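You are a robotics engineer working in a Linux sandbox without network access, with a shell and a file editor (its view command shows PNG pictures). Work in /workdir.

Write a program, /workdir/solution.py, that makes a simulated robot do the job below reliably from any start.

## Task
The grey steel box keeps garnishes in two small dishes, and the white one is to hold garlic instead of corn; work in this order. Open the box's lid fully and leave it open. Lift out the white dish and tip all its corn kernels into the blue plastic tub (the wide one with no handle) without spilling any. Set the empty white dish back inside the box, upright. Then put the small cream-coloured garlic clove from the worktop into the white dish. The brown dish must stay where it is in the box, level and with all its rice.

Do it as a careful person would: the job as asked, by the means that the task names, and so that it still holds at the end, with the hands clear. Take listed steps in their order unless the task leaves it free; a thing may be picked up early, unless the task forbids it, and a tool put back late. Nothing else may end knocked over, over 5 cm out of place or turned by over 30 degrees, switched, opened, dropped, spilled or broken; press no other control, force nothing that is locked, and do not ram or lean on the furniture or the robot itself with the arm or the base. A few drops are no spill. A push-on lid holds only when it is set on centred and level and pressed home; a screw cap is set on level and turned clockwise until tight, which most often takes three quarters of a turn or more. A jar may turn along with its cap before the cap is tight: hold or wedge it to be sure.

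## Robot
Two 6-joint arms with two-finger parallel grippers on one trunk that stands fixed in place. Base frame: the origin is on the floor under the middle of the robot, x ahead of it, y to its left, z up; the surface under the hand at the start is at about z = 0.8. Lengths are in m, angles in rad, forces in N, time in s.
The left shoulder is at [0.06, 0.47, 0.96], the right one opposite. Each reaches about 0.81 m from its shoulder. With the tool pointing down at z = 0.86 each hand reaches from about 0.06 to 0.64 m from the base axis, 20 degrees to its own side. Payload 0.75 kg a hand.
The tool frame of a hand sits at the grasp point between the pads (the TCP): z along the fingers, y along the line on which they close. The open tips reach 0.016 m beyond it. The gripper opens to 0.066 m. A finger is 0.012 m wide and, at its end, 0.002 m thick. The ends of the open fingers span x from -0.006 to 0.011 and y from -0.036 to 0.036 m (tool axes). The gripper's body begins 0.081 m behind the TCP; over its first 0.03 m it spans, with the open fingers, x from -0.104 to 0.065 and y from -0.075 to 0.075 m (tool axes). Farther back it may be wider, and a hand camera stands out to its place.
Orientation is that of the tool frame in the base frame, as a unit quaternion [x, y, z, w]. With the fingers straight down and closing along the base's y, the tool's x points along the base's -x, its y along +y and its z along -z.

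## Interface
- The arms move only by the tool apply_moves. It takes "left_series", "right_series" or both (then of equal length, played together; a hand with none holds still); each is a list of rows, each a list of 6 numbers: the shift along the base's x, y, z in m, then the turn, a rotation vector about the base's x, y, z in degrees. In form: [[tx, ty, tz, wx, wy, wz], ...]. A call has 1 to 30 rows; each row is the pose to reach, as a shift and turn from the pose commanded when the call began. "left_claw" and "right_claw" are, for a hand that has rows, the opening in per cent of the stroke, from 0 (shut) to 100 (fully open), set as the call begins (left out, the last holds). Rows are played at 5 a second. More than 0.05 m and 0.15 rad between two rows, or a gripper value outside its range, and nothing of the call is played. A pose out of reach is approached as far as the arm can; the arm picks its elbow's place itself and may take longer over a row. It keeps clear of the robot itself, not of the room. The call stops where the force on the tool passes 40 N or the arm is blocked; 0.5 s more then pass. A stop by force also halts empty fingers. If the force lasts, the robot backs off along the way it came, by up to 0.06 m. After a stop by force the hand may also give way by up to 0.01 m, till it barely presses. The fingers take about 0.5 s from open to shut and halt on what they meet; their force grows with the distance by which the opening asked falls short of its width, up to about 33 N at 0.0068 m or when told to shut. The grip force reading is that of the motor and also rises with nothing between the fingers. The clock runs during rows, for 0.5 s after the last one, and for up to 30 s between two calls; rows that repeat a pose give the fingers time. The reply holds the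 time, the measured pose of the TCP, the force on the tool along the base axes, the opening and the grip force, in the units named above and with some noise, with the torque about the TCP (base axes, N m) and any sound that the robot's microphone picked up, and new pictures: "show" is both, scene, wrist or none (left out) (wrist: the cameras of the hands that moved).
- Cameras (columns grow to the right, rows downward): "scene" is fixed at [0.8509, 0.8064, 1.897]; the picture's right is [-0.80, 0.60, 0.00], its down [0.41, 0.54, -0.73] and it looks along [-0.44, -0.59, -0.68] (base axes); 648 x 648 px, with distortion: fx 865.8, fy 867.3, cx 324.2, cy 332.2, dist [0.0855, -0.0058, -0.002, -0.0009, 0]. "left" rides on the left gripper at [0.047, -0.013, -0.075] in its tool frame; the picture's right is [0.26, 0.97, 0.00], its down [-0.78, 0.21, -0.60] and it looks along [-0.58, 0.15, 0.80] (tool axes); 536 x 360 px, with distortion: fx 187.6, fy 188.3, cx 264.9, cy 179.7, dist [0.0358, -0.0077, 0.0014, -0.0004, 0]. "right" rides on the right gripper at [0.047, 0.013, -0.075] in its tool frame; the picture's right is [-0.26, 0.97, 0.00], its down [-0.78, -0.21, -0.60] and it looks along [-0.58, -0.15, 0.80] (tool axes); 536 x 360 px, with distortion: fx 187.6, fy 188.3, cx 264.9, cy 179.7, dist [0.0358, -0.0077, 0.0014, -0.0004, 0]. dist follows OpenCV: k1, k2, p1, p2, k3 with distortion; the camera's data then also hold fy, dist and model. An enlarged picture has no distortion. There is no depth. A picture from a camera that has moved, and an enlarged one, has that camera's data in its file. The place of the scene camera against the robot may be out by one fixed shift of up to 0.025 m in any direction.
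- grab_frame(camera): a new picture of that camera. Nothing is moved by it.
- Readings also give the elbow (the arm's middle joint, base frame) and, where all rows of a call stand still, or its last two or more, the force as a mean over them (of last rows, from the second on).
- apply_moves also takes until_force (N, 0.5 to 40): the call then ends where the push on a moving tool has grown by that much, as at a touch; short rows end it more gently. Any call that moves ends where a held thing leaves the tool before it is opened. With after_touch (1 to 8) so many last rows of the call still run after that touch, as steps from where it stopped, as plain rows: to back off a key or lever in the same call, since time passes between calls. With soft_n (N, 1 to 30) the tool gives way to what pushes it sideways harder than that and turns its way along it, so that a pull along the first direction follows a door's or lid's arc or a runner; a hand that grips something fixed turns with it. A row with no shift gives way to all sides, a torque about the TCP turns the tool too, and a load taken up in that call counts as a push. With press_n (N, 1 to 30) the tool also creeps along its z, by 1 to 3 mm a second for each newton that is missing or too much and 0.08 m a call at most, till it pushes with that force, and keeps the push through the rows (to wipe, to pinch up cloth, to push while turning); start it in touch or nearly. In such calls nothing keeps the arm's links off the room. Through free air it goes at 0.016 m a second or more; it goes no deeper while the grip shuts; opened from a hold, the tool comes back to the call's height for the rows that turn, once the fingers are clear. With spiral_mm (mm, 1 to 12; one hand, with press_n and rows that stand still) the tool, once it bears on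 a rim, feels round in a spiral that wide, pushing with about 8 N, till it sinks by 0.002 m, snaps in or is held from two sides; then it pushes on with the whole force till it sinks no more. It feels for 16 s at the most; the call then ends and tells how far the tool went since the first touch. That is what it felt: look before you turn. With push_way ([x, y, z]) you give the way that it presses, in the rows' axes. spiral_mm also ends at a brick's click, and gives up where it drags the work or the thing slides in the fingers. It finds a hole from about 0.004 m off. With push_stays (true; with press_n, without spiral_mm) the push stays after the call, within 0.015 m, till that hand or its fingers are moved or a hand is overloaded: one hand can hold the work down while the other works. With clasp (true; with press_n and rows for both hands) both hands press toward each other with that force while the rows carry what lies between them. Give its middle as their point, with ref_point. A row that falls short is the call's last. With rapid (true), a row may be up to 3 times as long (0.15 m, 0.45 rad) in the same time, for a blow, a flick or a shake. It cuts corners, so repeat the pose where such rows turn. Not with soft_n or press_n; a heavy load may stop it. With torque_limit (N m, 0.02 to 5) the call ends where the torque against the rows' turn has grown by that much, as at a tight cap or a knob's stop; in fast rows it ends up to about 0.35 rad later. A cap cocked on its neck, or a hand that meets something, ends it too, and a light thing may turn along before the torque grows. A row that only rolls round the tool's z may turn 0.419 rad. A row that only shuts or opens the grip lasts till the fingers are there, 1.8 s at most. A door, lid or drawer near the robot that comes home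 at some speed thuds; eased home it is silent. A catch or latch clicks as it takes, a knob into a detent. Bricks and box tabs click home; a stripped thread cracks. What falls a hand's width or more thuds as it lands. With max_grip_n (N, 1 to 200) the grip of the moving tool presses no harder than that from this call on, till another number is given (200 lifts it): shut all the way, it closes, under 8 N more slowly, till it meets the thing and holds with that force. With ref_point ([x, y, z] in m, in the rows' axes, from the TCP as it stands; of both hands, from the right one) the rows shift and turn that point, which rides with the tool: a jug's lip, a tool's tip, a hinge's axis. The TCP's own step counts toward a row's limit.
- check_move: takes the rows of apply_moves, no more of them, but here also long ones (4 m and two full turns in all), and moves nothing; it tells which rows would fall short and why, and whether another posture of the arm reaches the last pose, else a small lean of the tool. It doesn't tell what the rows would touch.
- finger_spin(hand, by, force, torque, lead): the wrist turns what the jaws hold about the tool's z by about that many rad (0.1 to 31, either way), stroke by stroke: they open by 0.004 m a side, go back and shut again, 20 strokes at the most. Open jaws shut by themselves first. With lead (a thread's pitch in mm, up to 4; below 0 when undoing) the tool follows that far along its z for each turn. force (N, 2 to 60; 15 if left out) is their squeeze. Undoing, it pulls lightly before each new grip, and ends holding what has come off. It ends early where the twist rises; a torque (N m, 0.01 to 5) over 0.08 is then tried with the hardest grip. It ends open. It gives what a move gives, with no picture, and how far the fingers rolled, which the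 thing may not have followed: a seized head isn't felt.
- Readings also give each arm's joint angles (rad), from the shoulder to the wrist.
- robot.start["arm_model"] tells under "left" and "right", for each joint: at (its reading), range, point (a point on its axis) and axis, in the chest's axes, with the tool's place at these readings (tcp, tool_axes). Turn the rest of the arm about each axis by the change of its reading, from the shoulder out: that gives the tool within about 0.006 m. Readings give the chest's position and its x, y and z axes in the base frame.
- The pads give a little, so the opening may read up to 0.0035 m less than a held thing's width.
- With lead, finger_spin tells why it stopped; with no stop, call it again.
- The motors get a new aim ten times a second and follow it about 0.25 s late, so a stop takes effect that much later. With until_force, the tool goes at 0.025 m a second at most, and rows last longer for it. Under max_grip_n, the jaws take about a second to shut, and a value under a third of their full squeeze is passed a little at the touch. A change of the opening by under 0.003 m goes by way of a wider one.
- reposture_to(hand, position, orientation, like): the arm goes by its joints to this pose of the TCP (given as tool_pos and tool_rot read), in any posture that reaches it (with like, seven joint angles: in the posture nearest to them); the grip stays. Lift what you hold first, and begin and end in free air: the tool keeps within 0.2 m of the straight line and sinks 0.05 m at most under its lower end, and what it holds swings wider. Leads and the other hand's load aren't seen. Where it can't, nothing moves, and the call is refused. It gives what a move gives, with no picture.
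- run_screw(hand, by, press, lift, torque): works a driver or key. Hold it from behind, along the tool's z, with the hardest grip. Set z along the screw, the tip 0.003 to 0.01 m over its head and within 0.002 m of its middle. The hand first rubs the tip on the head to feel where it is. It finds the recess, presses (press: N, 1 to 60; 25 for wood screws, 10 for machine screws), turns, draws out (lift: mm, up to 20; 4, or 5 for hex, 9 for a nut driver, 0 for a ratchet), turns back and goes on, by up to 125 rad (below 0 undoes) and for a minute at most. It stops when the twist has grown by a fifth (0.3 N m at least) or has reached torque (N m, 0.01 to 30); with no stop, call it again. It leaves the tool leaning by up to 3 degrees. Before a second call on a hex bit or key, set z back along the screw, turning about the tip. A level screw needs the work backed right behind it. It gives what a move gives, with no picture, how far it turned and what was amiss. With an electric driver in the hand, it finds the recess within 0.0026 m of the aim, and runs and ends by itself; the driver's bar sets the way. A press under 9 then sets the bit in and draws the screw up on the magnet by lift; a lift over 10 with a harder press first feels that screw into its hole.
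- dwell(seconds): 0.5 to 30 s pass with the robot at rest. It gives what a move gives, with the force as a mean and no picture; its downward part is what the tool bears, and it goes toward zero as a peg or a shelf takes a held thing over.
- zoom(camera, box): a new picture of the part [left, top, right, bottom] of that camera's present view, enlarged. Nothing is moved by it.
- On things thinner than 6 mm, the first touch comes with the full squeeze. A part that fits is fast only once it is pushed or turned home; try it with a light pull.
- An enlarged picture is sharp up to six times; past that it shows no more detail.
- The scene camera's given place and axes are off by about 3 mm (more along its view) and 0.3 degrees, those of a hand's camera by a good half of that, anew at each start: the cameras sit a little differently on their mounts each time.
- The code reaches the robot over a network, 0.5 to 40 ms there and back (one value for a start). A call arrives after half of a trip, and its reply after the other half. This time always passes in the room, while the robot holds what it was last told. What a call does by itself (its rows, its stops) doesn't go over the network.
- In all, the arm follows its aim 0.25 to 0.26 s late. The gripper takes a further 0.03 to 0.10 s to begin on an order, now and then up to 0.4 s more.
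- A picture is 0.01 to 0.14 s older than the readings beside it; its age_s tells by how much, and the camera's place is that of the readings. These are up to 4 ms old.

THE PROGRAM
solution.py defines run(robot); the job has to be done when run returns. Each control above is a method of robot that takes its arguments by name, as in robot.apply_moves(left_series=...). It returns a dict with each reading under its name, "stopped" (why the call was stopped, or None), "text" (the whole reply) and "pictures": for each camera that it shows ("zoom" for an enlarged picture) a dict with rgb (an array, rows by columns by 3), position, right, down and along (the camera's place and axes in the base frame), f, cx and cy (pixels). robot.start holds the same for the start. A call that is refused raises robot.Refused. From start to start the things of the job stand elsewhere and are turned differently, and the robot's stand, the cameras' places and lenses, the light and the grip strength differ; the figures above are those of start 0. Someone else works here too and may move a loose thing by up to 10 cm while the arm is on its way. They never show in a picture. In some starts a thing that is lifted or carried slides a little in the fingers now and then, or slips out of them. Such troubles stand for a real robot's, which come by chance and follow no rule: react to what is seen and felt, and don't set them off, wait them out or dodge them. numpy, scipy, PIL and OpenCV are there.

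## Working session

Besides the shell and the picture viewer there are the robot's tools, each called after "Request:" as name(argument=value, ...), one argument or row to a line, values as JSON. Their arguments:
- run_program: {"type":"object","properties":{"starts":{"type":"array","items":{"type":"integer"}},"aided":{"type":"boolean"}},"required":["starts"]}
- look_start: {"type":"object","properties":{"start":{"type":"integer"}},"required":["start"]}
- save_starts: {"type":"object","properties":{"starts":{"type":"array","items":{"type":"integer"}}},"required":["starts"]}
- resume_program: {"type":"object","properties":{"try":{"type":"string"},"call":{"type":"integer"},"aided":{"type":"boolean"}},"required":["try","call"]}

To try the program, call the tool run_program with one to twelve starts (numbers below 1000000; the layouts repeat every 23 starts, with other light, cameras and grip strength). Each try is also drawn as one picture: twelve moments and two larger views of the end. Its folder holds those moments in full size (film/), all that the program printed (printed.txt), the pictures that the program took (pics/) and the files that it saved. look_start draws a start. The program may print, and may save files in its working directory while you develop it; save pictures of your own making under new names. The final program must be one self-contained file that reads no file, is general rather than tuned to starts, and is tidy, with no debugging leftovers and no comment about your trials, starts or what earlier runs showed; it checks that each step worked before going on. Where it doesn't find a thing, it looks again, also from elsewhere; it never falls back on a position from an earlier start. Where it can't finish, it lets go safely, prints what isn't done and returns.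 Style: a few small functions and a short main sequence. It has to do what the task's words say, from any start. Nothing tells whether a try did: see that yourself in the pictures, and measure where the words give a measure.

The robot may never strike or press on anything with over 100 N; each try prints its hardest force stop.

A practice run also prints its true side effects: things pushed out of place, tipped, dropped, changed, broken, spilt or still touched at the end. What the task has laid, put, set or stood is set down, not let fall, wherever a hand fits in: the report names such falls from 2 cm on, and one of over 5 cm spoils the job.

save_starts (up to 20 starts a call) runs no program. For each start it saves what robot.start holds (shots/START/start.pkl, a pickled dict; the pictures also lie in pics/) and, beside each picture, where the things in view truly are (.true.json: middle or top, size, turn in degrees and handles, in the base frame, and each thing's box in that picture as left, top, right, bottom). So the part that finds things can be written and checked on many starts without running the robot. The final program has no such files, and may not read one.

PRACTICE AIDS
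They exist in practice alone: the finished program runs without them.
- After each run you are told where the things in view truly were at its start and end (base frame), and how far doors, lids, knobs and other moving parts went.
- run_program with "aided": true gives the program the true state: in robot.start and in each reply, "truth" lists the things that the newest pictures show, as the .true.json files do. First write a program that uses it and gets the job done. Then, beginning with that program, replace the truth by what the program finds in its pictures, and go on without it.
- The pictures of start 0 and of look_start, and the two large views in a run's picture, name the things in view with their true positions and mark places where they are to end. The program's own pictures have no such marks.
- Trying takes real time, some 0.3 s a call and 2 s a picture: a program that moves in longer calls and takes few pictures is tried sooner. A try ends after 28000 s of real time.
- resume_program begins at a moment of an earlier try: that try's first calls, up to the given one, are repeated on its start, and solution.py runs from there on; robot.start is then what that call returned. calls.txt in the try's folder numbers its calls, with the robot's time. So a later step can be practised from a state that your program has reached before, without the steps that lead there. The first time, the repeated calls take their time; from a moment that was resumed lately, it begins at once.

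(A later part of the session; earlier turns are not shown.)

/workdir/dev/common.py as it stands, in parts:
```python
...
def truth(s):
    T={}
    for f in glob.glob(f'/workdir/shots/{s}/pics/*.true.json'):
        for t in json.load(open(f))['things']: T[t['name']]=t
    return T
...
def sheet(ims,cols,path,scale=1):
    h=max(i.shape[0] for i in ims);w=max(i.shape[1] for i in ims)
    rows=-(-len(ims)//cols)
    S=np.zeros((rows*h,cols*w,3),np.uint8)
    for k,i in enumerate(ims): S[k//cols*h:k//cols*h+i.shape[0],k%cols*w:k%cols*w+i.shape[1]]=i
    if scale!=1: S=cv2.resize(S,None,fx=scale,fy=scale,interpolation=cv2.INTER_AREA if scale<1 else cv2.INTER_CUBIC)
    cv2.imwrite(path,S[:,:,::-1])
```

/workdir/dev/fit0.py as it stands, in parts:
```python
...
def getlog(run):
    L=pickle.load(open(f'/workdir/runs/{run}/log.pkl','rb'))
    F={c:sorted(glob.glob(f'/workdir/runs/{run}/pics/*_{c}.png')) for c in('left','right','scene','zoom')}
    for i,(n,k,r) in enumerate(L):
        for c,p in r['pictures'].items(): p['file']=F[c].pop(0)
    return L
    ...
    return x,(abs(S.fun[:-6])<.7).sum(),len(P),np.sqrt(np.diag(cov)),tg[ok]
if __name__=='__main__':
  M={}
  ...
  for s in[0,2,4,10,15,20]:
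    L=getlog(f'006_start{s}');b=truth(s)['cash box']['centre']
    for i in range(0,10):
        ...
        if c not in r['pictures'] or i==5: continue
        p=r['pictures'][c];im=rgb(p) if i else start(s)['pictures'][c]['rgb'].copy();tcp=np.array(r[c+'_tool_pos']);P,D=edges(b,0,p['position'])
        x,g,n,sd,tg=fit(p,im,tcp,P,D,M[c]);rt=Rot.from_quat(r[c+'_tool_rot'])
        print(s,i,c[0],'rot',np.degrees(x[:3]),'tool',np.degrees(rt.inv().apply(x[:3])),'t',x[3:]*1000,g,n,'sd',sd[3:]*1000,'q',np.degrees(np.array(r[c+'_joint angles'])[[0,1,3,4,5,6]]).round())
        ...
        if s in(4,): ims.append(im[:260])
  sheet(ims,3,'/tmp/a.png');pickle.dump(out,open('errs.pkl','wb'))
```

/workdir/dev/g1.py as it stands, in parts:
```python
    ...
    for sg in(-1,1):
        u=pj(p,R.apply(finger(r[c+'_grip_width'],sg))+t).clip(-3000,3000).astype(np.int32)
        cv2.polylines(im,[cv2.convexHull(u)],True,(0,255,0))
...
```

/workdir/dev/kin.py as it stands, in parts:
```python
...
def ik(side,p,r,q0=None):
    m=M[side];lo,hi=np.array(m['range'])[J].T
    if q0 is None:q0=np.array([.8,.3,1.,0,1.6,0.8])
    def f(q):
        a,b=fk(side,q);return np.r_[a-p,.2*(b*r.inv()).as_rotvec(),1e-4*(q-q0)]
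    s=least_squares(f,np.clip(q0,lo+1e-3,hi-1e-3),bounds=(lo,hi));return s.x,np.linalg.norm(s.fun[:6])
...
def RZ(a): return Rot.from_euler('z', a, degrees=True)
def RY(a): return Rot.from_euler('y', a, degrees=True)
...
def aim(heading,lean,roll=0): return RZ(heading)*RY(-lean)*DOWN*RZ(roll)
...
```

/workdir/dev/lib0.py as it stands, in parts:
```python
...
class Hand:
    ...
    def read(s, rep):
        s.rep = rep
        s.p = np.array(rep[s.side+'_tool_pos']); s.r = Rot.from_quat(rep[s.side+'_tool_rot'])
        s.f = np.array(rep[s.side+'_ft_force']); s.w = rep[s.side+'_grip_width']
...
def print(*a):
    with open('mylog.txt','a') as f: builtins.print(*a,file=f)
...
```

View /tmp/a.png

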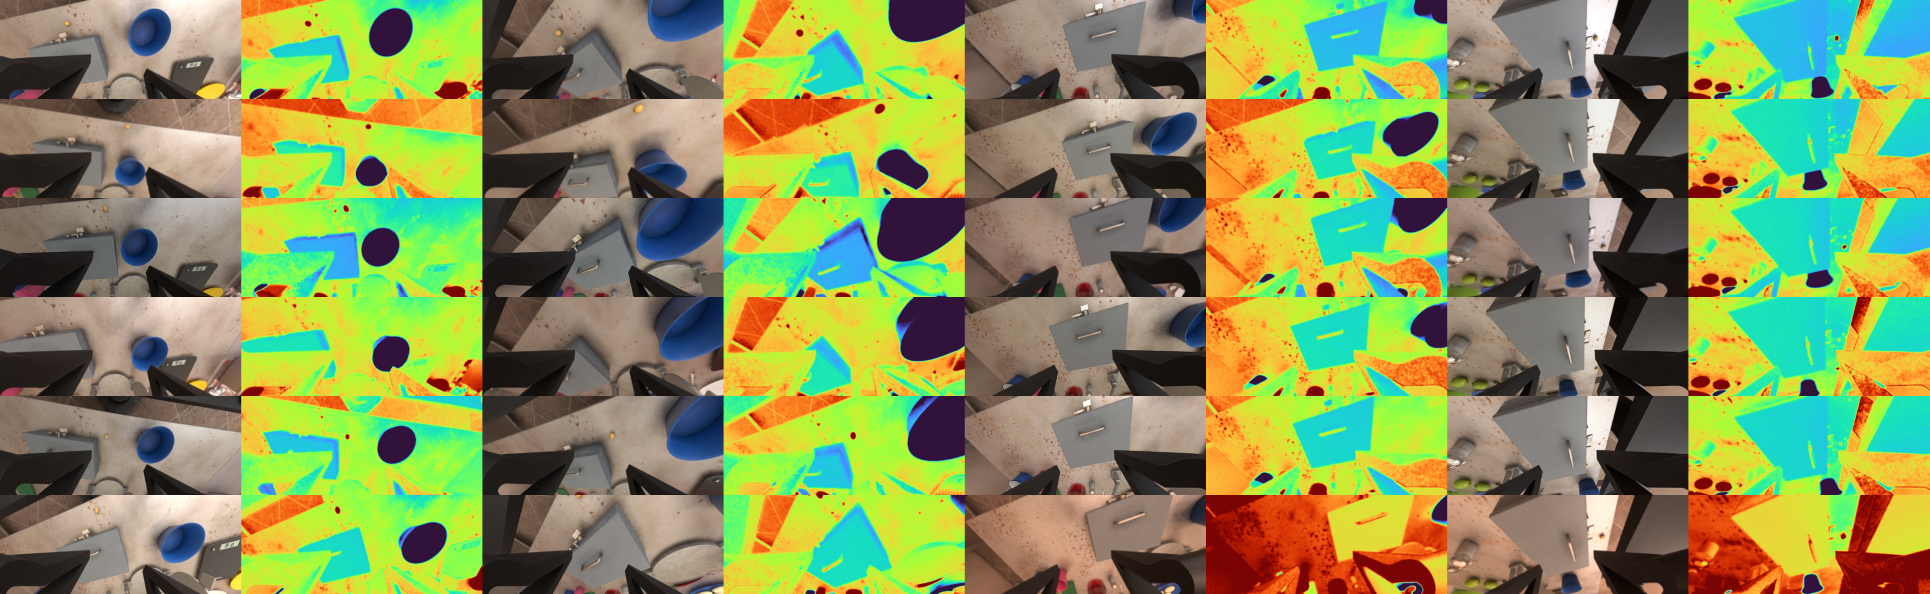

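View /tmp/b.png

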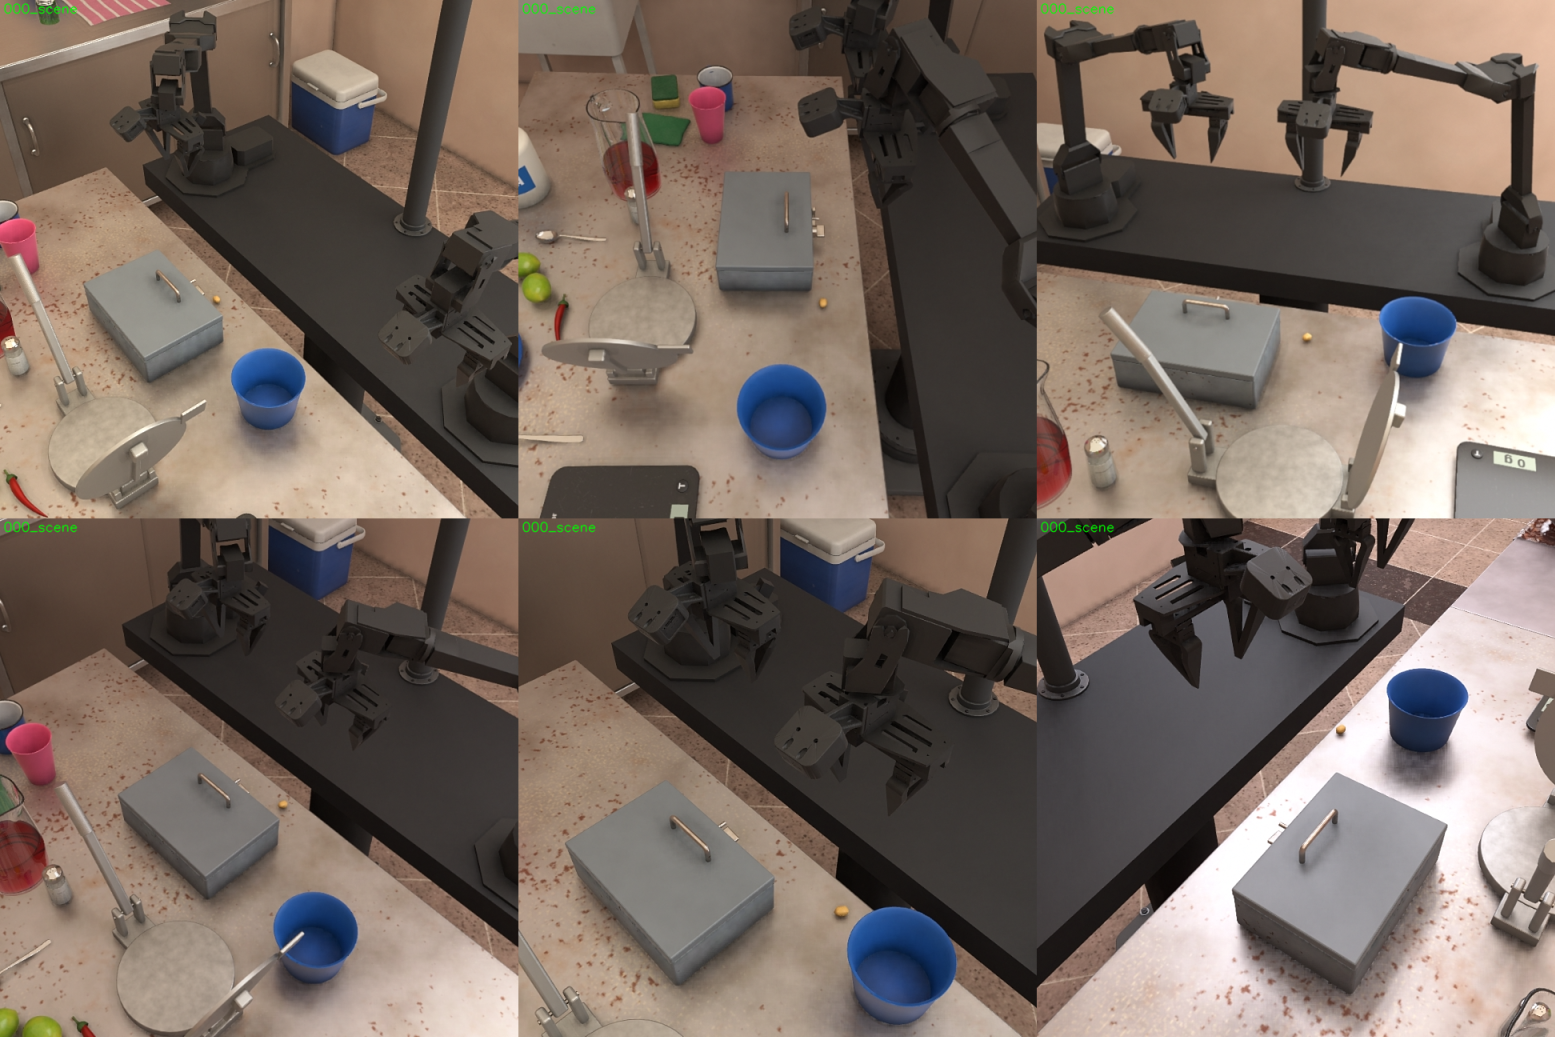

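```bash
cd /workdir/dev; cat > p1_see.py <<'E'
"""Open the steel box, tip the white dish's corn into the blue tub, and put the garlic in the dish.

The hand cameras find each thing by fitting its known outline to the picture. Places are kept as
the hand that looked reads them, so that the arm's own errors cancel in the move that follows.
A pose is [x, y, z, heading, lean, roll] in m and degrees: the fingers lean from straight down
toward the heading, and roll about their own axis.
"""
from collections import namedtuple
from itertools import product

import cv2
import numpy as np
from numpy.linalg import norm
from scipy.optimize import minimize
from scipy.spatial.transform import Rotation

WORKTOP = 0.8
BOX_HALF = np.array([0.09, 0.125])
BOX_FLOOR, BOX_WALL, BOX_TOP = 0.004, 0.065, 0.08
HINGE = np.array([0.09, 0.0, BOX_WALL])
HANDLE = np.array([-0.04, 0.0, 0.106])
DISH_RADIUS, DISH_HEIGHT = 0.0422, 0.03
TUB_RADIUS, TUB_HEIGHT = 0.0665, 0.09


class Failure(Exception):
    """A step could not be done."""


# ---------------------------------------------------------------- geometry

def about(axis, degrees):
    return Rotation.from_euler(axis, degrees, degrees=True)


def orientation(pose):
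    return about("ZYZ", [pose[3], 180 - pose[4], pose[5]])


def direction(degrees):
    return np.array([np.cos(np.radians(degrees)), np.sin(np.radians(degrees)), 0.0])


def bearing(vector):
    return np.degrees(np.arctan2(vector[1], vector[0]))


def up(height):
    return np.array([0.0, 0.0, height])


def rings(*layers):
    """Points on level circles, each given as (radius, height)."""
    return np.array([r * direction(a) + up(z) for r, z in layers for a in range(0, 360, 10)])


def finger(side, width):
    """Corners of one finger in the tool frame."""
    sections = [(0.016, 0.006, 0.003), (-0.012, 0.014, 0.012), (-0.04, 0.022, 0.022), (-0.06, 0.022, 0.03)]
    return np.array([[0.002 + x, side * (width / 2 + y), z] for z, half, thick in sections
                     for x in (-half, half) for y in (0, thick)])


# ---------------------------------------------------------------- seeing

def grey_paint(r, g, b):
    glare = np.maximum((r + g + b) / 3, 0)
    return np.where(b - r > 0.55, 0, np.clip(b - r - 0.4 * glare, -0.05, 0.25))


def blue(r, g, b):
    return np.clip(b - r - 0.3, 0, 0.8)


def pale(r, g, b):
    return np.clip(r, -1.0, 0.1)


def yellow(r, g, b):
    return np.clip(g - b - 0.7 * np.abs(r - g - 0.1), 0, 0.6)


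Thing = namedtuple("Thing", "name shape colour contrast foot step")
BOX = Thing("the box", np.array(list(product(*zip(-BOX_HALF, BOX_HALF), (0, BOX_TOP)))),
            grey_paint, 0.08, WORKTOP, 0.02)
TUB = Thing("the tub", rings((0.047, 0), (TUB_RADIUS, TUB_HEIGHT)), blue, 0.4, WORKTOP, 0.02)
DISH = Thing("the white dish", rings((0.02, 0.002), (0.035, 0.016), (DISH_RADIUS, DISH_HEIGHT - 0.001)),
             pale, 0.25, WORKTOP + BOX_FLOOR, 0.012)
GARLIC = Thing("the garlic", rings((0.004, 0.0005), (0.008, 0.0035), (0.0092, 0.007), (0.008, 0.0105), (0.004, 0.0135)),
               yellow, 0.15, WORKTOP, 0.006)


class View:
    """One picture of a hand camera, without distortion, and the part that the hand leaves free."""

    def __init__(self, picture, tcp, hidden):
        self.lens = np.array([[picture["f"], 0, picture["cx"]], [0, picture["fy"], picture["cy"]], [0, 0, 1]])
        self.axes = np.array([picture["right"], picture["down"], picture["along"]])
        self.eye, self.tcp = np.array(picture["position"]), tcp
        rgb = cv2.undistort(np.float32(picture["rgb"]) + 4, self.lens, np.array(picture["dist"]))
        self.tone = np.log(cv2.GaussianBlur(np.maximum(rgb, 4), (0, 0), 0.7))
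        blocked = np.uint8(rgb.min(axis=2) < 3.9)
        for body in hidden:
            cv2.fillConvexPoly(blocked, cv2.convexHull(np.int32(self.pixels(body))), 1)
        self.free = cv2.dilate(blocked, np.ones((9, 9))) == 0

    def pixels(self, points):
        seen = (points - self.eye) @ (self.lens @ self.axes).T
        return np.float32(seen[:, :2] / np.maximum(seen[:, 2:], 0.005))

    def worktop_tone(self):
        """The worktop's colour, from the warmer of the pixels that it may fill."""
        grid = np.array(list(product(np.arange(0.26, 0.55, 0.005), np.arange(-0.4, 0.5, 0.005), [WORKTOP])))
        u, v = np.int32(self.pixels(grid)).T
        inside = (u >= 0) & (v >= 0) & (u < self.free.shape[1]) & (v < self.free.shape[0])
        u, v = u[inside], v[inside]
        tones = self.tone[v, u][self.free[v, u]]
        warmth = tones[:, 0] - tones[:, 2]
        return np.median(tones[warmth > np.percentile(warmth, 30)], axis=0)

    def summer(self, values):
        """A function that gives the sum of the values, and the free area, within a convex outline."""
        layers = np.dstack([values * self.free, self.free])
        totals = np.pad(np.cumsum(layers, axis=1, dtype=float), ((0, 0), (1, 0), (0, 0)))

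        def total(outline):
            hull = cv2.convexHull(outline)[:, 0]
            hull = np.roll(hull, -hull[:, 1].argmin(), axis=0)
            low = hull[:, 1].argmax()
            rows = np.arange(max(int(np.ceil(hull[0, 1])), 0), min(int(hull[low, 1]) + 1, len(totals)))
            ends = []
            for side in (hull[:low + 1], np.vstack([hull[:1], hull[:low - 1:-1]])):
                at = np.clip(np.interp(rows, side[:, 1], side[:, 0]) + 0.5, 0, totals.shape[1] - 1.001)
                k, part = at.astype(int), at[:, None] % 1
                ends.append((totals[rows, k] * (1 - part) + totals[rows, k + 1] * part).sum(axis=0))
            return ends[0] - ends[1]
        return total

    def contrast(self, total, points):
        """Mean value inside an outline and in a band round it; None where too little is in view."""
        outline = self.pixels(points)
        middle = outline.mean(axis=0)
        inner, outer = total(outline), total(middle + 1.35 * (outline - middle))
        band = outer - inner
        if inner[1] < max(0.3 * cv2.contourArea(cv2.convexHull(outline)), 20) or band[1] < 0.2 * inner[1]:
            return None
        return inner[0] / inner[1], band[0] / band[1]

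    def fit(self, thing, total, start, yaw):
        """Slide, turn and tilt the thing's outline until it best covers the thing in the picture."""
        scale = np.array([0.03, 0.03, 0.008, 0.2, 0.05, 0.05])
        weight = 0.1 * np.sqrt(total(self.pixels(thing.shape + start))[1])

        def placed(x):
            shift = x * scale
            points = Rotation.from_rotvec(up(np.radians(yaw) + shift[3])).apply(thing.shape) + start + shift[:3]
            return self.tcp + Rotation.from_rotvec([*shift[4:], 0]).apply(points - self.tcp)

        x = np.zeros(6)
        for size in (0.6, -0.4, 0.2):
            steps = size * np.diag([thing.step / scale[0]] * 2 + [1] * 4)
            x = minimize(lambda x: weight * x @ x - total(self.pixels(placed(x)))[0], x, method="Nelder-Mead",
                         options=dict(initial_simplex=np.vstack([x, x + steps]), maxfev=350, xatol=0.01, fatol=0.1)).x
        return np.r_[start + (x * scale)[:3], yaw + np.degrees(x[3] * scale[3])], placed(x)

    def find(self, thing, near, within, allowed=None):
        """[x, y, z, yaw] of the middle of the thing's foot, or None if it is not seen near there."""
        values = thing.colour(*self.tone.transpose(2, 0, 1))
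        total = self.summer(values)
        best, start, levels = 0, None, None
        for dx, dy in product(np.arange(-within, within + 1e-6, thing.step), repeat=2):
            spot = np.array([near[0] + dx, near[1] + dy, thing.foot])
            means = (allowed is None or allowed(spot)) and self.contrast(total, thing.shape + spot)
            if means and means[0] - means[1] > best:
                best, start, levels = means[0] - means[1], spot, means
        if best < thing.contrast:
            return None
        total = self.summer(np.clip((values - np.mean(levels)) / (best / 2), -1, 1))
        place, points = self.fit(thing, total, start, near[3] if len(near) > 3 else 0)
        means = self.contrast(total, points)
        self.last = (best, means, points)
        return place if means and means[0] - means[1] > 1.0 else None

E
cat > t1.py <<'E'
from fit0 import *
import time,sys
exec(open('p1_see.py').read())
E=pickle.load(open('errs.pkl','rb'));ER={(s,i,c):x for s,i,c,x,g,sd,q in E}
def mk(c,p,r,im):
    R=Rot.from_quat(r[c+'_tool_rot']);t=np.array(r[c+'_tool_pos'])
    return View(dict(p,rgb=im),t,[R.apply(finger(sg,r[c+'_grip_width']))+t for sg in(-1,1)])
def draw(v,im,pts,col=(0,255,0)):
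    cv2.polylines(im,[cv2.convexHull(np.int32(np.clip(v.pixels(pts),-3000,3000)*16))],True,col,1,cv2.LINE_AA,4)
if __name__=='__main__':
  ims=[]
  for s in(0,2,4,10,15,20):
    L=getlog(f'006_start{s}');T=truth(s);W={}
    for i,(n,k,r) in enumerate(L):
        for c,p in r['pictures'].items():
            if c=='scene' or i==0 or i>10: continue
            v=mk(c,p,r,rgb(p))
            if c not in W: W[c]=v.worktop_tone()
            im=(np.exp(v.tone)-4).clip(0,255).astype(np.uint8);im[~v.free]//=2;v.tone-=W[c]
            t0=time.time();b=v.find(BOX,[.45,-.1],.14);dt=time.time()-t0
            tb=np.array(T['cash box']['centre']);tb[2]=.8
            if b is None: print(s,i,c[0],'none');ims.append(im[:200]);continue
            draw(v,im,v.last[2]);ims.append(im[:200])
            e=ER.get((s,i,c));
            h=b[:3]+about('z',b[3]).apply(HANDLE)
            ref=(tb+HANDLE-v.tcp-e[3:]) if e is not None else None
            ref=None if e is None else about('z',-np.degrees(e[2])).apply(ref)+v.tcp
            print(s,i,c[0],'b-true',(b[:3]-tb)*1000,'yaw %.1f'%b[3],'h-ref',None if e is None else (h-ref)*1000,'con %.2f %.2f %.2f'%(v.last[0],*v.last[1]),'%.1fs'%dt)
  sheet(ims,7,'/tmp/a.png',.52)
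E
python t1.py
```

```text
0 2 l b-true [ -6.3 -15.7  -5.2] yaw -0.8 h-ref [ 24.1 -12.4   3.4] con 0.21 0.93 -0.91 0.3s
0 3 l b-true [-1.3 -7.8 -1.1] yaw -2.0 h-ref [ 3.4 -0.8  0.4] con 0.21 0.93 -0.84 0.3s
0 4 l b-true [-4.6 -5.9 -2.7] yaw -1.4 h-ref [ 1.5 -1.3  0.3] con 0.22 0.95 -0.87 0.5s
0 5 l none
0 6 r b-true [ 3.4  6.8 -5.7] yaw -2.1 h-ref [ 4.   2.2 -0.8] con 0.19 0.93 -0.85 0.5s
0 7 r b-true [6.6 8.1 7.7] yaw -4.5 h-ref [ 3.1  8.8 12.4] con 0.18 0.88 -0.88 0.5s
0 8 r b-true [12.6 12.7  0.2] yaw -3.4 h-ref [ 4.2 10.7  1.6] con 0.20 0.90 -0.88 0.5s
0 9 r b-true [ 4.8  4.2 -2.3] yaw -3.8 h-ref [-0.2  1.2 -0.8] con 0.19 0.94 -0.78 0.5s
2 2 l b-true [ -4.3 -19.3  -3.8] yaw -1.9 h-ref [ 8.8 -4.9  5.1] con 0.20 0.87 -0.91 0.5s
2 3 l b-true [ -3.6 -16.3   1.7] yaw -3.4 h-ref [10.4  0.1  4.9] con 0.19 0.88 -0.82 0.5s
2 4 l b-true [  0.1 -15.7   1.2] yaw -2.6 h-ref [10.1 -1.6  4.1] con 0.21 0.91 -0.89 0.5s
2 5 l none
2 6 r b-true [  3.4 -14.9  -6.1] yaw -0.4 h-ref [ 1.9 -1.8 -0.2] con 0.19 0.91 -0.78 0.4s
2 7 r b-true [12.8 -5.   0.7] yaw -2.2 h-ref [9.4 4.6 4.3] con 0.20 0.92 -0.87 0.4s
2 8 r b-true [ 2.2  5.  -3.1] yaw -0.3 h-ref [-3.7  6.6 -1.3] con 0.18 0.93 -0.82 0.6s
2 9 r none
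4 2 l b-true [-4.  -7.2 -6. ] yaw -1.6 h-ref [  2.1 -18.6   4.3] con 0.18 0.95 -0.89 0.5s
4 3 l b-true [ 2.7 -2.5 -4.2] yaw -0.5 h-ref [ 6.  -0.6 -2. ] con 0.19 0.89 -0.86 0.5s
4 4 l b-true [-1.1 -4.5 -3.2] yaw -0.7 h-ref [ 1.3 -0.7 -0.1] con 0.21 0.94 -0.92 0.5s
4 5 l none
4 6 r b-true [  9.  -15.9  -5. ] yaw -1.3 h-ref [  4.7 -12.3  -5.9] con 0.20 0.93 -0.75 0.5s
4 7 r b-true [ -0.3 -11.1  -5.6] yaw -1.4 h-ref [-5.6 -1.3 -1.4] con 0.22 0.93 -0.87 0.4s
4 8 r b-true [ 1.8 -0.3 -4.6] yaw -0.2 h-ref [-4.7  3.6 -2. ] con 0.18 0.93 -0.83 0.4s
4 9 r none
10 2 l b-true [-12.  -19.5   5.4] yaw -0.7 h-ref [ 19.8 -13.   -2.4] con 0.20 0.88 -0.94 0.3s
10 3 l b-true [-0.9 -3.7 -2.5] yaw 1.3 h-ref [-2.8 -8.4 -6.4] con 0.20 0.88 -0.85 0.3s
10 4 l b-true [-0.5 -4.   1.1] yaw 1.3 h-ref [-3.3 -5.2 -2.9] con 0.21 0.94 -0.92 0.3s
10 5 l none
10 6 r b-true [-3.4  9.7 -1. ] yaw -1.7 h-ref [ 3.2  7.8 -0.9] con 0.21 0.93 -0.93 0.3s
10 7 r b-true [-3.7  3.6  0.6] yaw -1.9 h-ref [ 0.2  2.  -0.5] con 0.18 0.91 -0.76 0.3s
10 8 r b-true [6.9 4.3 1.8] yaw -2.8 h-ref [2.2 6.4 0.7] con 0.19 0.91 -0.90 0.5s
10 9 r none
15 2 l b-true [20.6  8.2 -8.6] yaw 4.1 h-ref [ 5.  -1.9  2.7] con 0.18 0.90 -0.88 0.3s
15 3 l b-true [16.5  4.2 -2.3] yaw 2.3 h-ref [ 5.2 -0.1  3.1] con 0.20 0.93 -0.84 0.3s
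15 4 l b-true [13.4  1.7 -8. ] yaw 2.9 h-ref [ 4.4 -2.7 -0.7] con 0.20 0.95 -0.87 0.2s
15 5 l none
15 6 r b-true [-6.4 16.2 -1.7] yaw -0.3 h-ref [ 0.4 12.1 -1.3] con 0.18 0.93 -0.93 0.3s
15 7 r b-true [-7.2 10.4  2.6] yaw -2.2 h-ref [-4.1  7.1  2.6] con 0.17 0.92 -0.95 0.3s
15 8 r b-true [ 6.1 13.9  5.9] yaw -2.9 h-ref [ 1.  13.3 -0.3] con 0.15 0.89 -0.86 0.3s
15 9 r b-true [2.8 1.7 5.7] yaw -3.8 h-ref [ 0.8  2.1 -0.5] con 0.18 0.93 -0.84 0.5s
20 2 l b-true [22.4 -4.  -5.6] yaw 2.4 h-ref [ 37.  -20.1   8.5] con 0.18 0.95 -0.90 0.4s
20 3 l b-true [10.  -2.6 -2.8] yaw 1.3 h-ref [ 7.3 -4.3  3.4] con 0.19 0.91 -0.84 0.5s
20 4 l b-true [ 1.8 -1.4 -3.4] yaw 1.4 h-ref [ 2.6 -0.6  1.3] con 0.19 0.94 -0.82 0.4s
20 5 l b-true [19.4 23.7  1.9] yaw 2.4 h-ref None con 0.19 0.88 -0.83 0.4s
20 6 r b-true [-4.7  3.  -7.6] yaw 1.0 h-ref [-3.5 15.9  9.6] con 0.16 0.93 -0.73 0.4s
20 7 r b-true [ 5.4 -5.7 -7.8] yaw 1.4 h-ref [1.9 0.7 0.3] con 0.17 0.93 -0.70 0.5s
20 8 r b-true [-18.1  27.1  40.6] yaw -6.5 h-ref [-13.8  32.   47.7] con 0.15 0.81 -0.81 0.6s
20 9 r none
```

View /tmp/a.png

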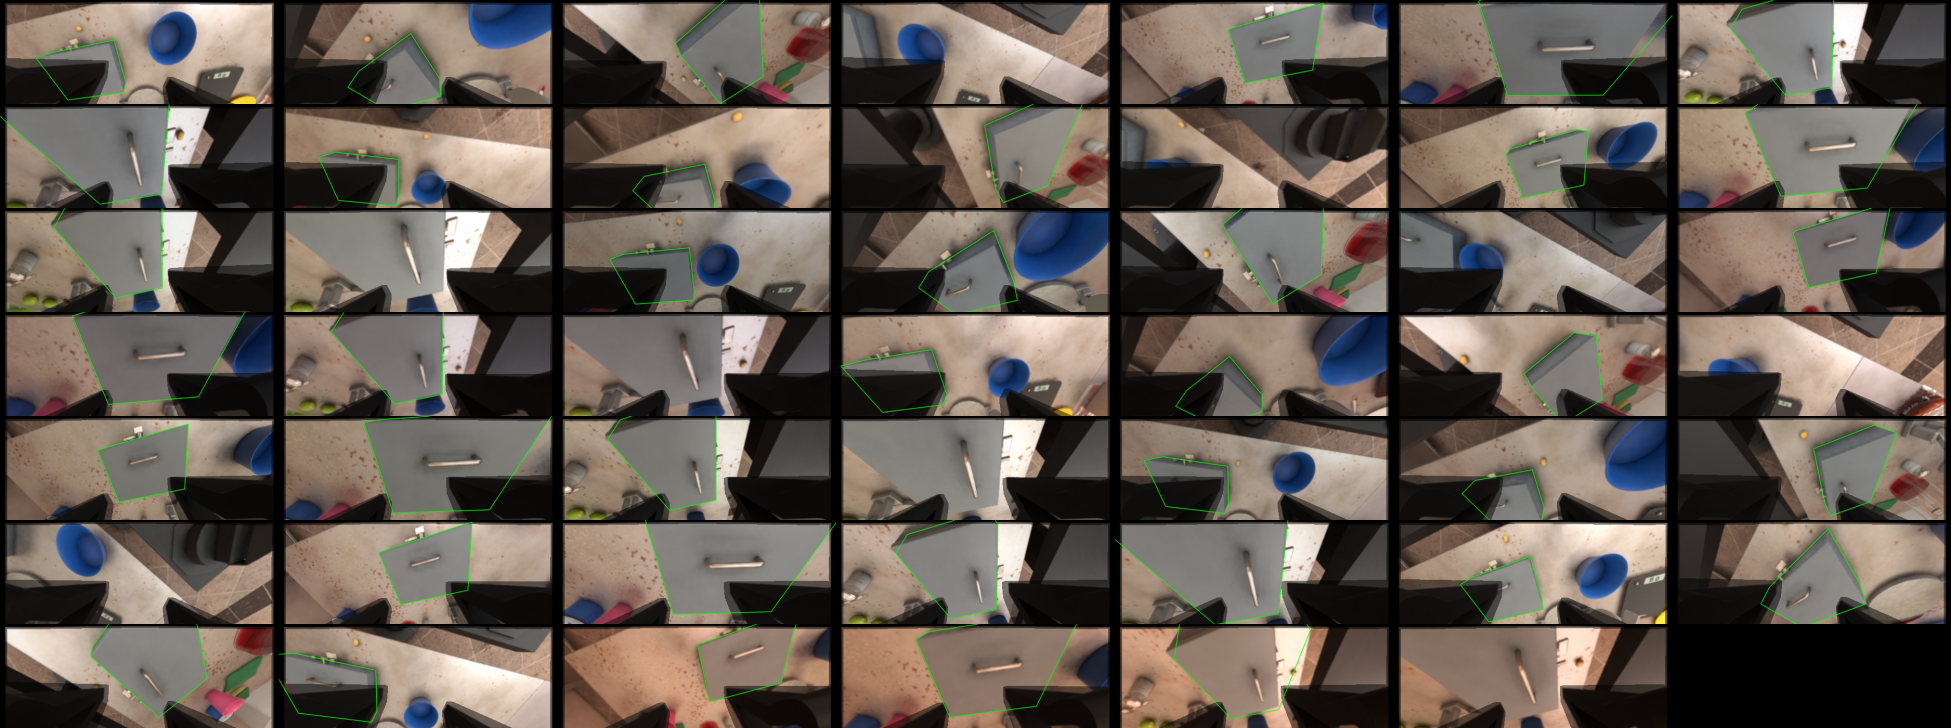

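```bash
cd /workdir/dev; python - <<'E'
s=open('p1_see.py').read()
old=s[s.index("        scale = np.array([0.03, 0.03, 0.008"):s.index("    def find(")]
new='''        middle = thing.shape.mean(axis=0)
        sight = (start + middle - self.eye) / (self.eye - start - middle)[2]
        slack = np.array([0.04, 0.04, 0.008, 0.2, 0.05, 0.05])
        weight = 0.1 * np.sqrt(total(self.pixels(thing.shape + start))[1])

        def placed(x):
            """The outline's points as seen, and the foot's place with the hand's tilt error taken out."""
            tilt = Rotation.from_rotvec([x[4], x[5], 0])
            centre = start + middle + [x[0], x[1], 0] - x[2] * sight
            points = centre + (tilt * Rotation.from_rotvec(up(np.radians(yaw) + x[3]))).apply(thing.shape - middle)
            return points, self.tcp + tilt.inv().apply(centre - self.tcp) - middle

        def cost(x):
            points, foot = placed(x)
            return weight * np.sum((np.r_[foot - start, x[3:]] / slack) ** 2) - total(self.pixels(points))[0]

        x = np.zeros(6)
        for size in (0.6, -0.4, 0.2):
            corners = np.vstack([x, x + size * np.diag([thing.step, thing.step, *slack[2:]])])
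            x = minimize(cost, x, method="Nelder-Mead", options=dict(initial_simplex=corners, maxfev=350)).x
        points, foot = placed(x)
        return np.r_[foot, yaw + np.degrees(x[3])], points

'''
s=s.replace(old,new)
s=s.replace("    glare = np.maximum((r + g + b) / 3, 0)\n    return np.where(b - r > 0.55, 0, np.clip(b - r - 0.4 * glare, -0.05, 0.25))",
"    glare = np.maximum(b - 0.15, 0)\n    return np.where(b - r > 0.55, 0, np.clip(b - r - glare, -0.05, 0.25))")
open('p1_see.py','w').write(s)
E
python t1.py | grep -v none | awk '{print}' | grep ' r '
cat > k2.py <<'E'
from kin import *
for tub in[(.308,.249),(.366,.185),(.451,.193),(.47,.133),(.458,.303)]:
  for roll in(48,-132):
    for hd in(70,100,120,160,190):
        q=None;Q=[]
        path=[(-57,22,0)]+[(h,22,0) for h in np.linspace(-57,hd if roll>0 else hd-360,6)]+[(hd,l,0) for l in np.linspace(22,-88,23)]
        b=np.degrees(np.arctan2(tub[1]-.47,tub[0]-.06));q=np.radians([-b,0,70,0,80,-b-57-roll])
        for h,l,_ in path:
            tip=RZ(h)*RY(22-l);p=np.r_[tub,.91+.04*(l+88)/110]-tip.apply([.073,.028,0])
            q,e=ik('left',p,aim(h,l,roll),q);Q.append(np.r_[np.degrees(q),e*1000])
        Q=np.array(Q);print(tub,roll,hd,'j3max %.0f j4 %.0f %.0f j5 %.0f %.0f j6 %.0f %.0f err %.1f dj4 %.0f'%(Q[:,2].max(),Q[:,3].min(),Q[:,3].max(),Q[:,4].min(),Q[:,4].max(),Q[:,5].min(),Q[:,5].max(),Q[:,6].max(),abs(np.diff(Q[7:,3])).max()))
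E
python k2.py
```

```text
0 6 r b-true [ 3.3  6.  -6. ] yaw -2.0 h-ref [ 3.8  1.4 -1.1] con 0.19 0.93 -0.84 0.5s
0 7 r b-true [8.9 7.7 7.4] yaw -4.6 h-ref [ 5.5  8.5 12.1] con 0.18 0.89 -0.88 0.8s
0 8 r b-true [13.  11.5 -0.5] yaw -3.5 h-ref [4.6 9.6 0.9] con 0.21 0.90 -0.86 0.5s
0 9 r b-true [ 5.1  4.6 -2.6] yaw -3.8 h-ref [ 0.   1.6 -1.1] con 0.21 0.95 -0.79 0.4s
2 6 r b-true [  3.5 -15.   -6. ] yaw -0.4 h-ref [ 2.  -1.9 -0.2] con 0.19 0.91 -0.77 0.7s
2 7 r b-true [12.8 -5.1  0.7] yaw -2.3 h-ref [9.4 4.4 4.4] con 0.19 0.93 -0.86 0.7s
2 8 r b-true [ 2.3  2.4 -3.9] yaw -0.2 h-ref [-3.6  3.9 -2.1] con 0.21 0.94 -0.85 0.7s
4 6 r b-true [ 11.9 -16.5  -5.6] yaw -1.4 h-ref [  7.7 -12.9  -6.4] con 0.19 0.93 -0.76 0.8s
4 7 r b-true [  3.1 -11.4  -5.8] yaw -1.3 h-ref [-2.2 -1.7 -1.7] con 0.22 0.93 -0.87 0.5s
4 8 r b-true [ 2.4 -0.9 -5.1] yaw -0.4 h-ref [-4.1  3.1 -2.5] con 0.20 0.94 -0.84 0.7s
10 6 r b-true [-4.2  7.7 -1.3] yaw -1.7 h-ref [ 2.4  5.8 -1.2] con 0.21 0.93 -0.89 0.8s
10 7 r b-true [-3.5  3.5  0.6] yaw -1.9 h-ref [ 0.4  1.9 -0.6] con 0.18 0.91 -0.75 0.6s
10 8 r b-true [ 5.3  3.7 -0.6] yaw -3.2 h-ref [ 0.6  6.1 -1.7] con 0.20 0.92 -0.86 0.9s
15 6 r b-true [-5.9 15.6 -1.9] yaw -0.2 h-ref [ 0.8 11.4 -1.5] con 0.17 0.93 -0.88 0.7s
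15 7 r b-true [-6.6  9.3  1.8] yaw -2.2 h-ref [-3.4  6.1  1.9] con 0.17 0.92 -0.93 0.9s
15 8 r b-true [ 6.3 12.4  5.6] yaw -2.9 h-ref [ 1.1 11.7 -0.7] con 0.16 0.89 -0.83 0.8s
15 9 r b-true [3.  1.2 5.8] yaw -3.7 h-ref [ 1.   1.6 -0.5] con 0.19 0.93 -0.82 0.8s
20 6 r b-true [-1.8  3.5 -7.3] yaw 1.0 h-ref [-0.7 16.3 10. ] con 0.15 0.92 -0.73 0.5s
20 7 r b-true [ 5.9 -5.7 -7.6] yaw 1.4 h-ref [2.4 0.8 0.5] con 0.17 0.92 -0.70 0.6s
20 8 r b-true [-6.   9.7 -7.7] yaw 1.7 h-ref [-2.   8.9 -0.7] con 0.18 0.91 -0.78 0.8s
20 9 r b-true [ 0.1  3.4 -5.7] yaw 1.6 h-ref [ 0.4  2.9 -0.1] con 0.19 0.94 -0.77 0.6s
(0.308, 0.249) 48 70 j3max 142 j4 -24 76 j5 47 99 j6 -72 84 err 0.0 dj4 6
(0.308, 0.249) 48 100 j3max 145 j4 -24 97 j5 47 95 j6 -72 103 err 0.0 dj4 8
(0.308, 0.249) 48 120 j3max 160 j4 -24 122 j5 32 99 j6 -72 116 err 0.0 dj4 14
(0.308, 0.249) 48 160 j3max 167 j4 -37 64 j5 -74 98 j6 -72 175 err 53.5 dj4 101
(0.308, 0.249) 48 190 j3max 164 j4 -34 95 j5 -90 99 j6 -72 175 err 156.6 dj4 129
(0.308, 0.249) -132 70 j3max 142 j4 -17 73 j5 47 98 j6 -175 107 err 40.8 dj4 6
(0.308, 0.249) -132 100 j3max 142 j4 -11 88 j5 47 99 j6 -175 107 err 52.1 dj4 8
(0.308, 0.249) -132 120 j3max 155 j4 -6 103 j5 32 99 j6 -175 107 err 54.6 dj4 14
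(0.308, 0.249) -132 160 j3max 167 j4 -129 24 j5 26 97 j6 -37 116 err 0.0 dj4 17
(0.308, 0.249) -132 190 j3max 146 j4 -85 24 j5 47 90 j6 -17 107 err 0.0 dj4 7
(0.366, 0.185) 48 70 j3max 127 j4 -24 83 j5 43 96 j6 -69 79 err 0.0 dj4 6
(0.366, 0.185) 48 100 j3max 132 j4 -24 107 j5 43 111 j6 -69 100 err 0.0 dj4 9
(0.366, 0.185) 48 120 j3max 146 j4 -24 135 j5 26 117 j6 -69 115 err 0.0 dj4 18
(0.366, 0.185) 48 160 j3max 150 j4 -35 57 j5 -69 116 j6 -69 175 err 65.4 dj4 92
(0.366, 0.185) 48 190 j3max 143 j4 -31 13 j5 3 117 j6 -69 175 err 187.9 dj4 3
(0.366, 0.185) -132 70 j3max 127 j4 -18 81 j5 43 116 j6 -175 111 err 18.1 dj4 6
(0.366, 0.185) -132 100 j3max 127 j4 -12 96 j5 43 117 j6 -175 111 err 44.8 dj4 9
(0.366, 0.185) -132 120 j3max 139 j4 -6 109 j5 26 117 j6 -175 111 err 61.1 dj4 18
(0.366, 0.185) -132 160 j3max 150 j4 -136 24 j5 25 111 j6 -33 114 err 0.0 dj4 19
(0.366, 0.185) -132 190 j3max 130 j4 -93 24 j5 43 98 j6 -11 111 err 0.0 dj4 7
(0.451, 0.193) 48 70 j3max 115 j4 -23 82 j5 44 104 j6 -82 68 err 0.0 dj4 5
(0.451, 0.193) 48 100 j3max 115 j4 -22 102 j5 45 120 j6 -82 90 err 150.5 dj4 25
(0.451, 0.193) 48 120 j3max 129 j4 -23 126 j5 46 121 j6 -82 108 err 208.8 dj4 57
(0.451, 0.193) 48 160 j3max 115 j4 -56 13 j5 46 123 j6 -82 175 err 270.0 dj4 9
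(0.451, 0.193) 48 190 j3max 129 j4 -32 13 j5 3 122 j6 -82 175 err 172.2 dj4 4
(0.451, 0.193) -132 70 j3max 114 j4 -20 82 j5 46 124 j6 -171 98 err 32.7 dj4 5
(0.451, 0.193) -132 100 j3max 114 j4 -16 95 j5 46 125 j6 -175 98 err 150.6 dj4 21
(0.451, 0.193) -132 120 j3max 122 j4 -10 107 j5 46 123 j6 -175 98 err 208.9 dj4 38
(0.451, 0.193) -132 160 j3max 114 j4 -69 23 j5 46 123 j6 -38 98 err 266.9 dj4 13
(0.451, 0.193) -132 190 j3max 124 j4 -105 23 j5 46 119 j6 -12 98 err 0.0 dj4 9
(0.47, 0.133) 48 70 j3max 103 j4 -22 86 j5 48 111 j6 -74 67 err 28.5 dj4 5
(0.47, 0.133) 48 100 j3max 105 j4 -22 107 j5 48 112 j6 -74 94 err 128.4 dj4 31
(0.47, 0.133) 48 120 j3max 121 j4 -22 134 j5 48 113 j6 -74 111 err 187.7 dj4 69
(0.47, 0.133) 48 160 j3max 103 j4 -56 10 j5 48 116 j6 -74 175 err 230.7 dj4 7
(0.47, 0.133) 48 190 j3max 103 j4 -74 16 j5 48 118 j6 -74 175 err 185.4 dj4 5
(0.47, 0.133) -132 70 j3max 103 j4 -21 86 j5 48 116 j6 -165 106 err 71.2 dj4 5
(0.47, 0.133) -132 100 j3max 103 j4 -15 101 j5 48 118 j6 -175 106 err 128.5 dj4 28
(0.47, 0.133) -132 120 j3max 114 j4 -8 112 j5 48 118 j6 -175 106 err 187.8 dj4 47
(0.47, 0.133) -132 160 j3max 103 j4 -67 22 j5 48 118 j6 -33 106 err 225.4 dj4 12
(0.47, 0.133) -132 190 j3max 110 j4 -102 23 j5 48 118 j6 -6 106 err 142.8 dj4 24
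(0.458, 0.303) 48 70 j3max 125 j4 -23 75 j5 43 109 j6 -105 65 err 0.0 dj4 5
(0.458, 0.303) 48 100 j3max 125 j4 -23 90 j5 42 104 j6 -105 84 err 0.0 dj4 6
(0.458, 0.303) 48 120 j3max 129 j4 -23 108 j5 43 116 j6 -105 99 err 0.0 dj4 9
(0.458, 0.303) 48 160 j3max 151 j4 -39 20 j5 -62 126 j6 -105 170 err 0.0 dj4 49
(0.458, 0.303) 48 190 j3max 143 j4 -33 68 j5 -73 126 j6 -105 175 err 101.1 dj4 100
(0.458, 0.303) -132 70 j3max 121 j4 -21 75 j5 51 124 j6 -172 75 err 0.0 dj4 5
(0.458, 0.303) -132 100 j3max 121 j4 -16 86 j5 51 126 j6 -175 75 err 24.0 dj4 6
(0.458, 0.303) -132 120 j3max 123 j4 -12 96 j5 46 126 j6 -175 75 err 42.8 dj4 9
(0.458, 0.303) -132 160 j3max 151 j4 -37 24 j5 -62 126 j6 -58 75 err 0.0 dj4 47
(0.458, 0.303) -132 190 j3max 143 j4 -120 24 j5 36 110 j6 -25 107 err 0.0 dj4 12
```

```bash
cd /workdir/dev; cat ../runs/007_start1/mylog.txt | cut -c1-170 | head -8; grep -m3 'w 0.00' ../runs/006_start4/mylog.txt | cut -c1-170; python - <<'E'
import pickle
L=pickle.load(open('/workdir/runs/006_start0/log.pkl','rb'))
for n,k,r in L:
    if 'reach' in r.get('text',''): print(r['stopped'], r['text'][:400]); break
L=pickle.load(open('/workdir/runs/007_start1/log.pkl','rb'))
print([t for t in L[-6][2]['truth'] if 'dish' in t['name'] or 'corn' in t['name'] or 'kern' in t['name']][:4])
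print(set(t['name'] for n,k,r in L for t in r.get('truth',[])))
E
```

```text
right t 48.7 cmd [ 0.426 -0.12   0.953] err [1.6 3.8 5.1] rot [-0.6 -1.3 -0.1] F [3.4 2.7 6.5] w 0.0227 0.0 None
right t 50.5 cmd [ 0.426 -0.112  0.863] err [2.8 1.9 4.7] rot [-0.4 -1.  -0.8] F [3.8 2.8 7.1] w 0.0227 0.1 None
right t 52.2 cmd [ 0.426 -0.1    0.833] err [-0.5 -0.5 -1.9] rot [-1.  -0.5 -0.8] F [-9.  -8.   4.1] w 0.0227 0.1 None
right t 53.3 cmd [ 0.4265 -0.0995  0.8349] err [ 0.   0.3 -2.6] rot [-0.9 -0.6 -0.8] F [-13.3 -11.9   1.8] w 0.0227 0.0 None
right t 55.3 cmd [ 0.4265 -0.0995  0.8349] err [ 0.6  0.6 -1.7] rot [-1.  -0.6 -0.9] F [-11.3 -10.6   1.7] w 0.0076 33.1 None
right t 57.5 cmd [ 0.426 -0.1    0.953] err [  0.4   0.7 -24.6] rot [-2.5  1.1 -0.5] F [ -3.2  -1.8 -10.3] w 0.0076 32.7 None
right t 59.2 cmd [ 0.36 -0.08  0.98] err [  6.2   3.2 -16.7] rot [-2.   0.4 -0.9] F [10.   8.8 -2.6] w 0.0076 32.4 None
right t 62.6 cmd [ 0.36 -0.08  0.98] err [ 1.   1.1 -2.9] rot [-2.1  0.2 -0.7] F [-3.  -6.  -0.2] w 0.0077 32.8 None
right t 29.8 cmd [ 0.39   -0.0717  0.9096] err [-1.     -4.4095  3.5748] rot [0.2 1.2 0.4] F [-2.3 -2.9  2.5] w 0.008 14.4 None
right t 32.7 cmd [ 0.4571 -0.0717  0.9895] err [-6.1675 -2.3095  2.0595] rot [-0.   2.   0.5] F [-21.9 -16.3  -5.1] w 0.008 14.6 None
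None t: 5.3
left_tool_pos: [0.3505, 0.0825, 1.1224]
left_tool_rot: [0.22, 0.975, 0.001, 0.003]
left_ft_force: [-9.3, 13.8, -8.7]
left_wrist_torque: [-0.35, -0.1, -0.08]
left_grip_width: 0.066
left_gripper_force: 0.0
left_joint angles: [0.93, 0.663, 0.0, 0.335, -0.007, 2.14, 0.482]
left_elbow: [0.1965, 0.2833, 1.1575]
left hand out of reach, approached as far as the arm can: row 14 (row 14: joint 5 at i
[{'name': 'dip dish', 'centre': [0.401, -0.064, 0.962], 'size': [0.085, 0.083, 0.03], 'yaw': -147.0, 'tilt': 6, 'foot_top_z': [0.942, 0.982]}, {'name': 'dip dish', 'centre': [0.435, -0.179, 0.819], 'size': [0.085, 0.083, 0.03], 'yaw': -89.0, 'tilt': 0, 'foot_top_z': [0.804, 0.834]}]
{'chilli', 'plastic tub', 'kitchen scale', 'cash box hook', 'press lever', 'dip dish', 'sealed salt shaker', 'kitchen scale tare button', 'plastic cup', 'second utensil cabinet drawer', 'teaspoon', 'garlic clove', 'tortilla press', 'cash box lid', 'hibiscus jug', 'cash box', 'press plate'}
```

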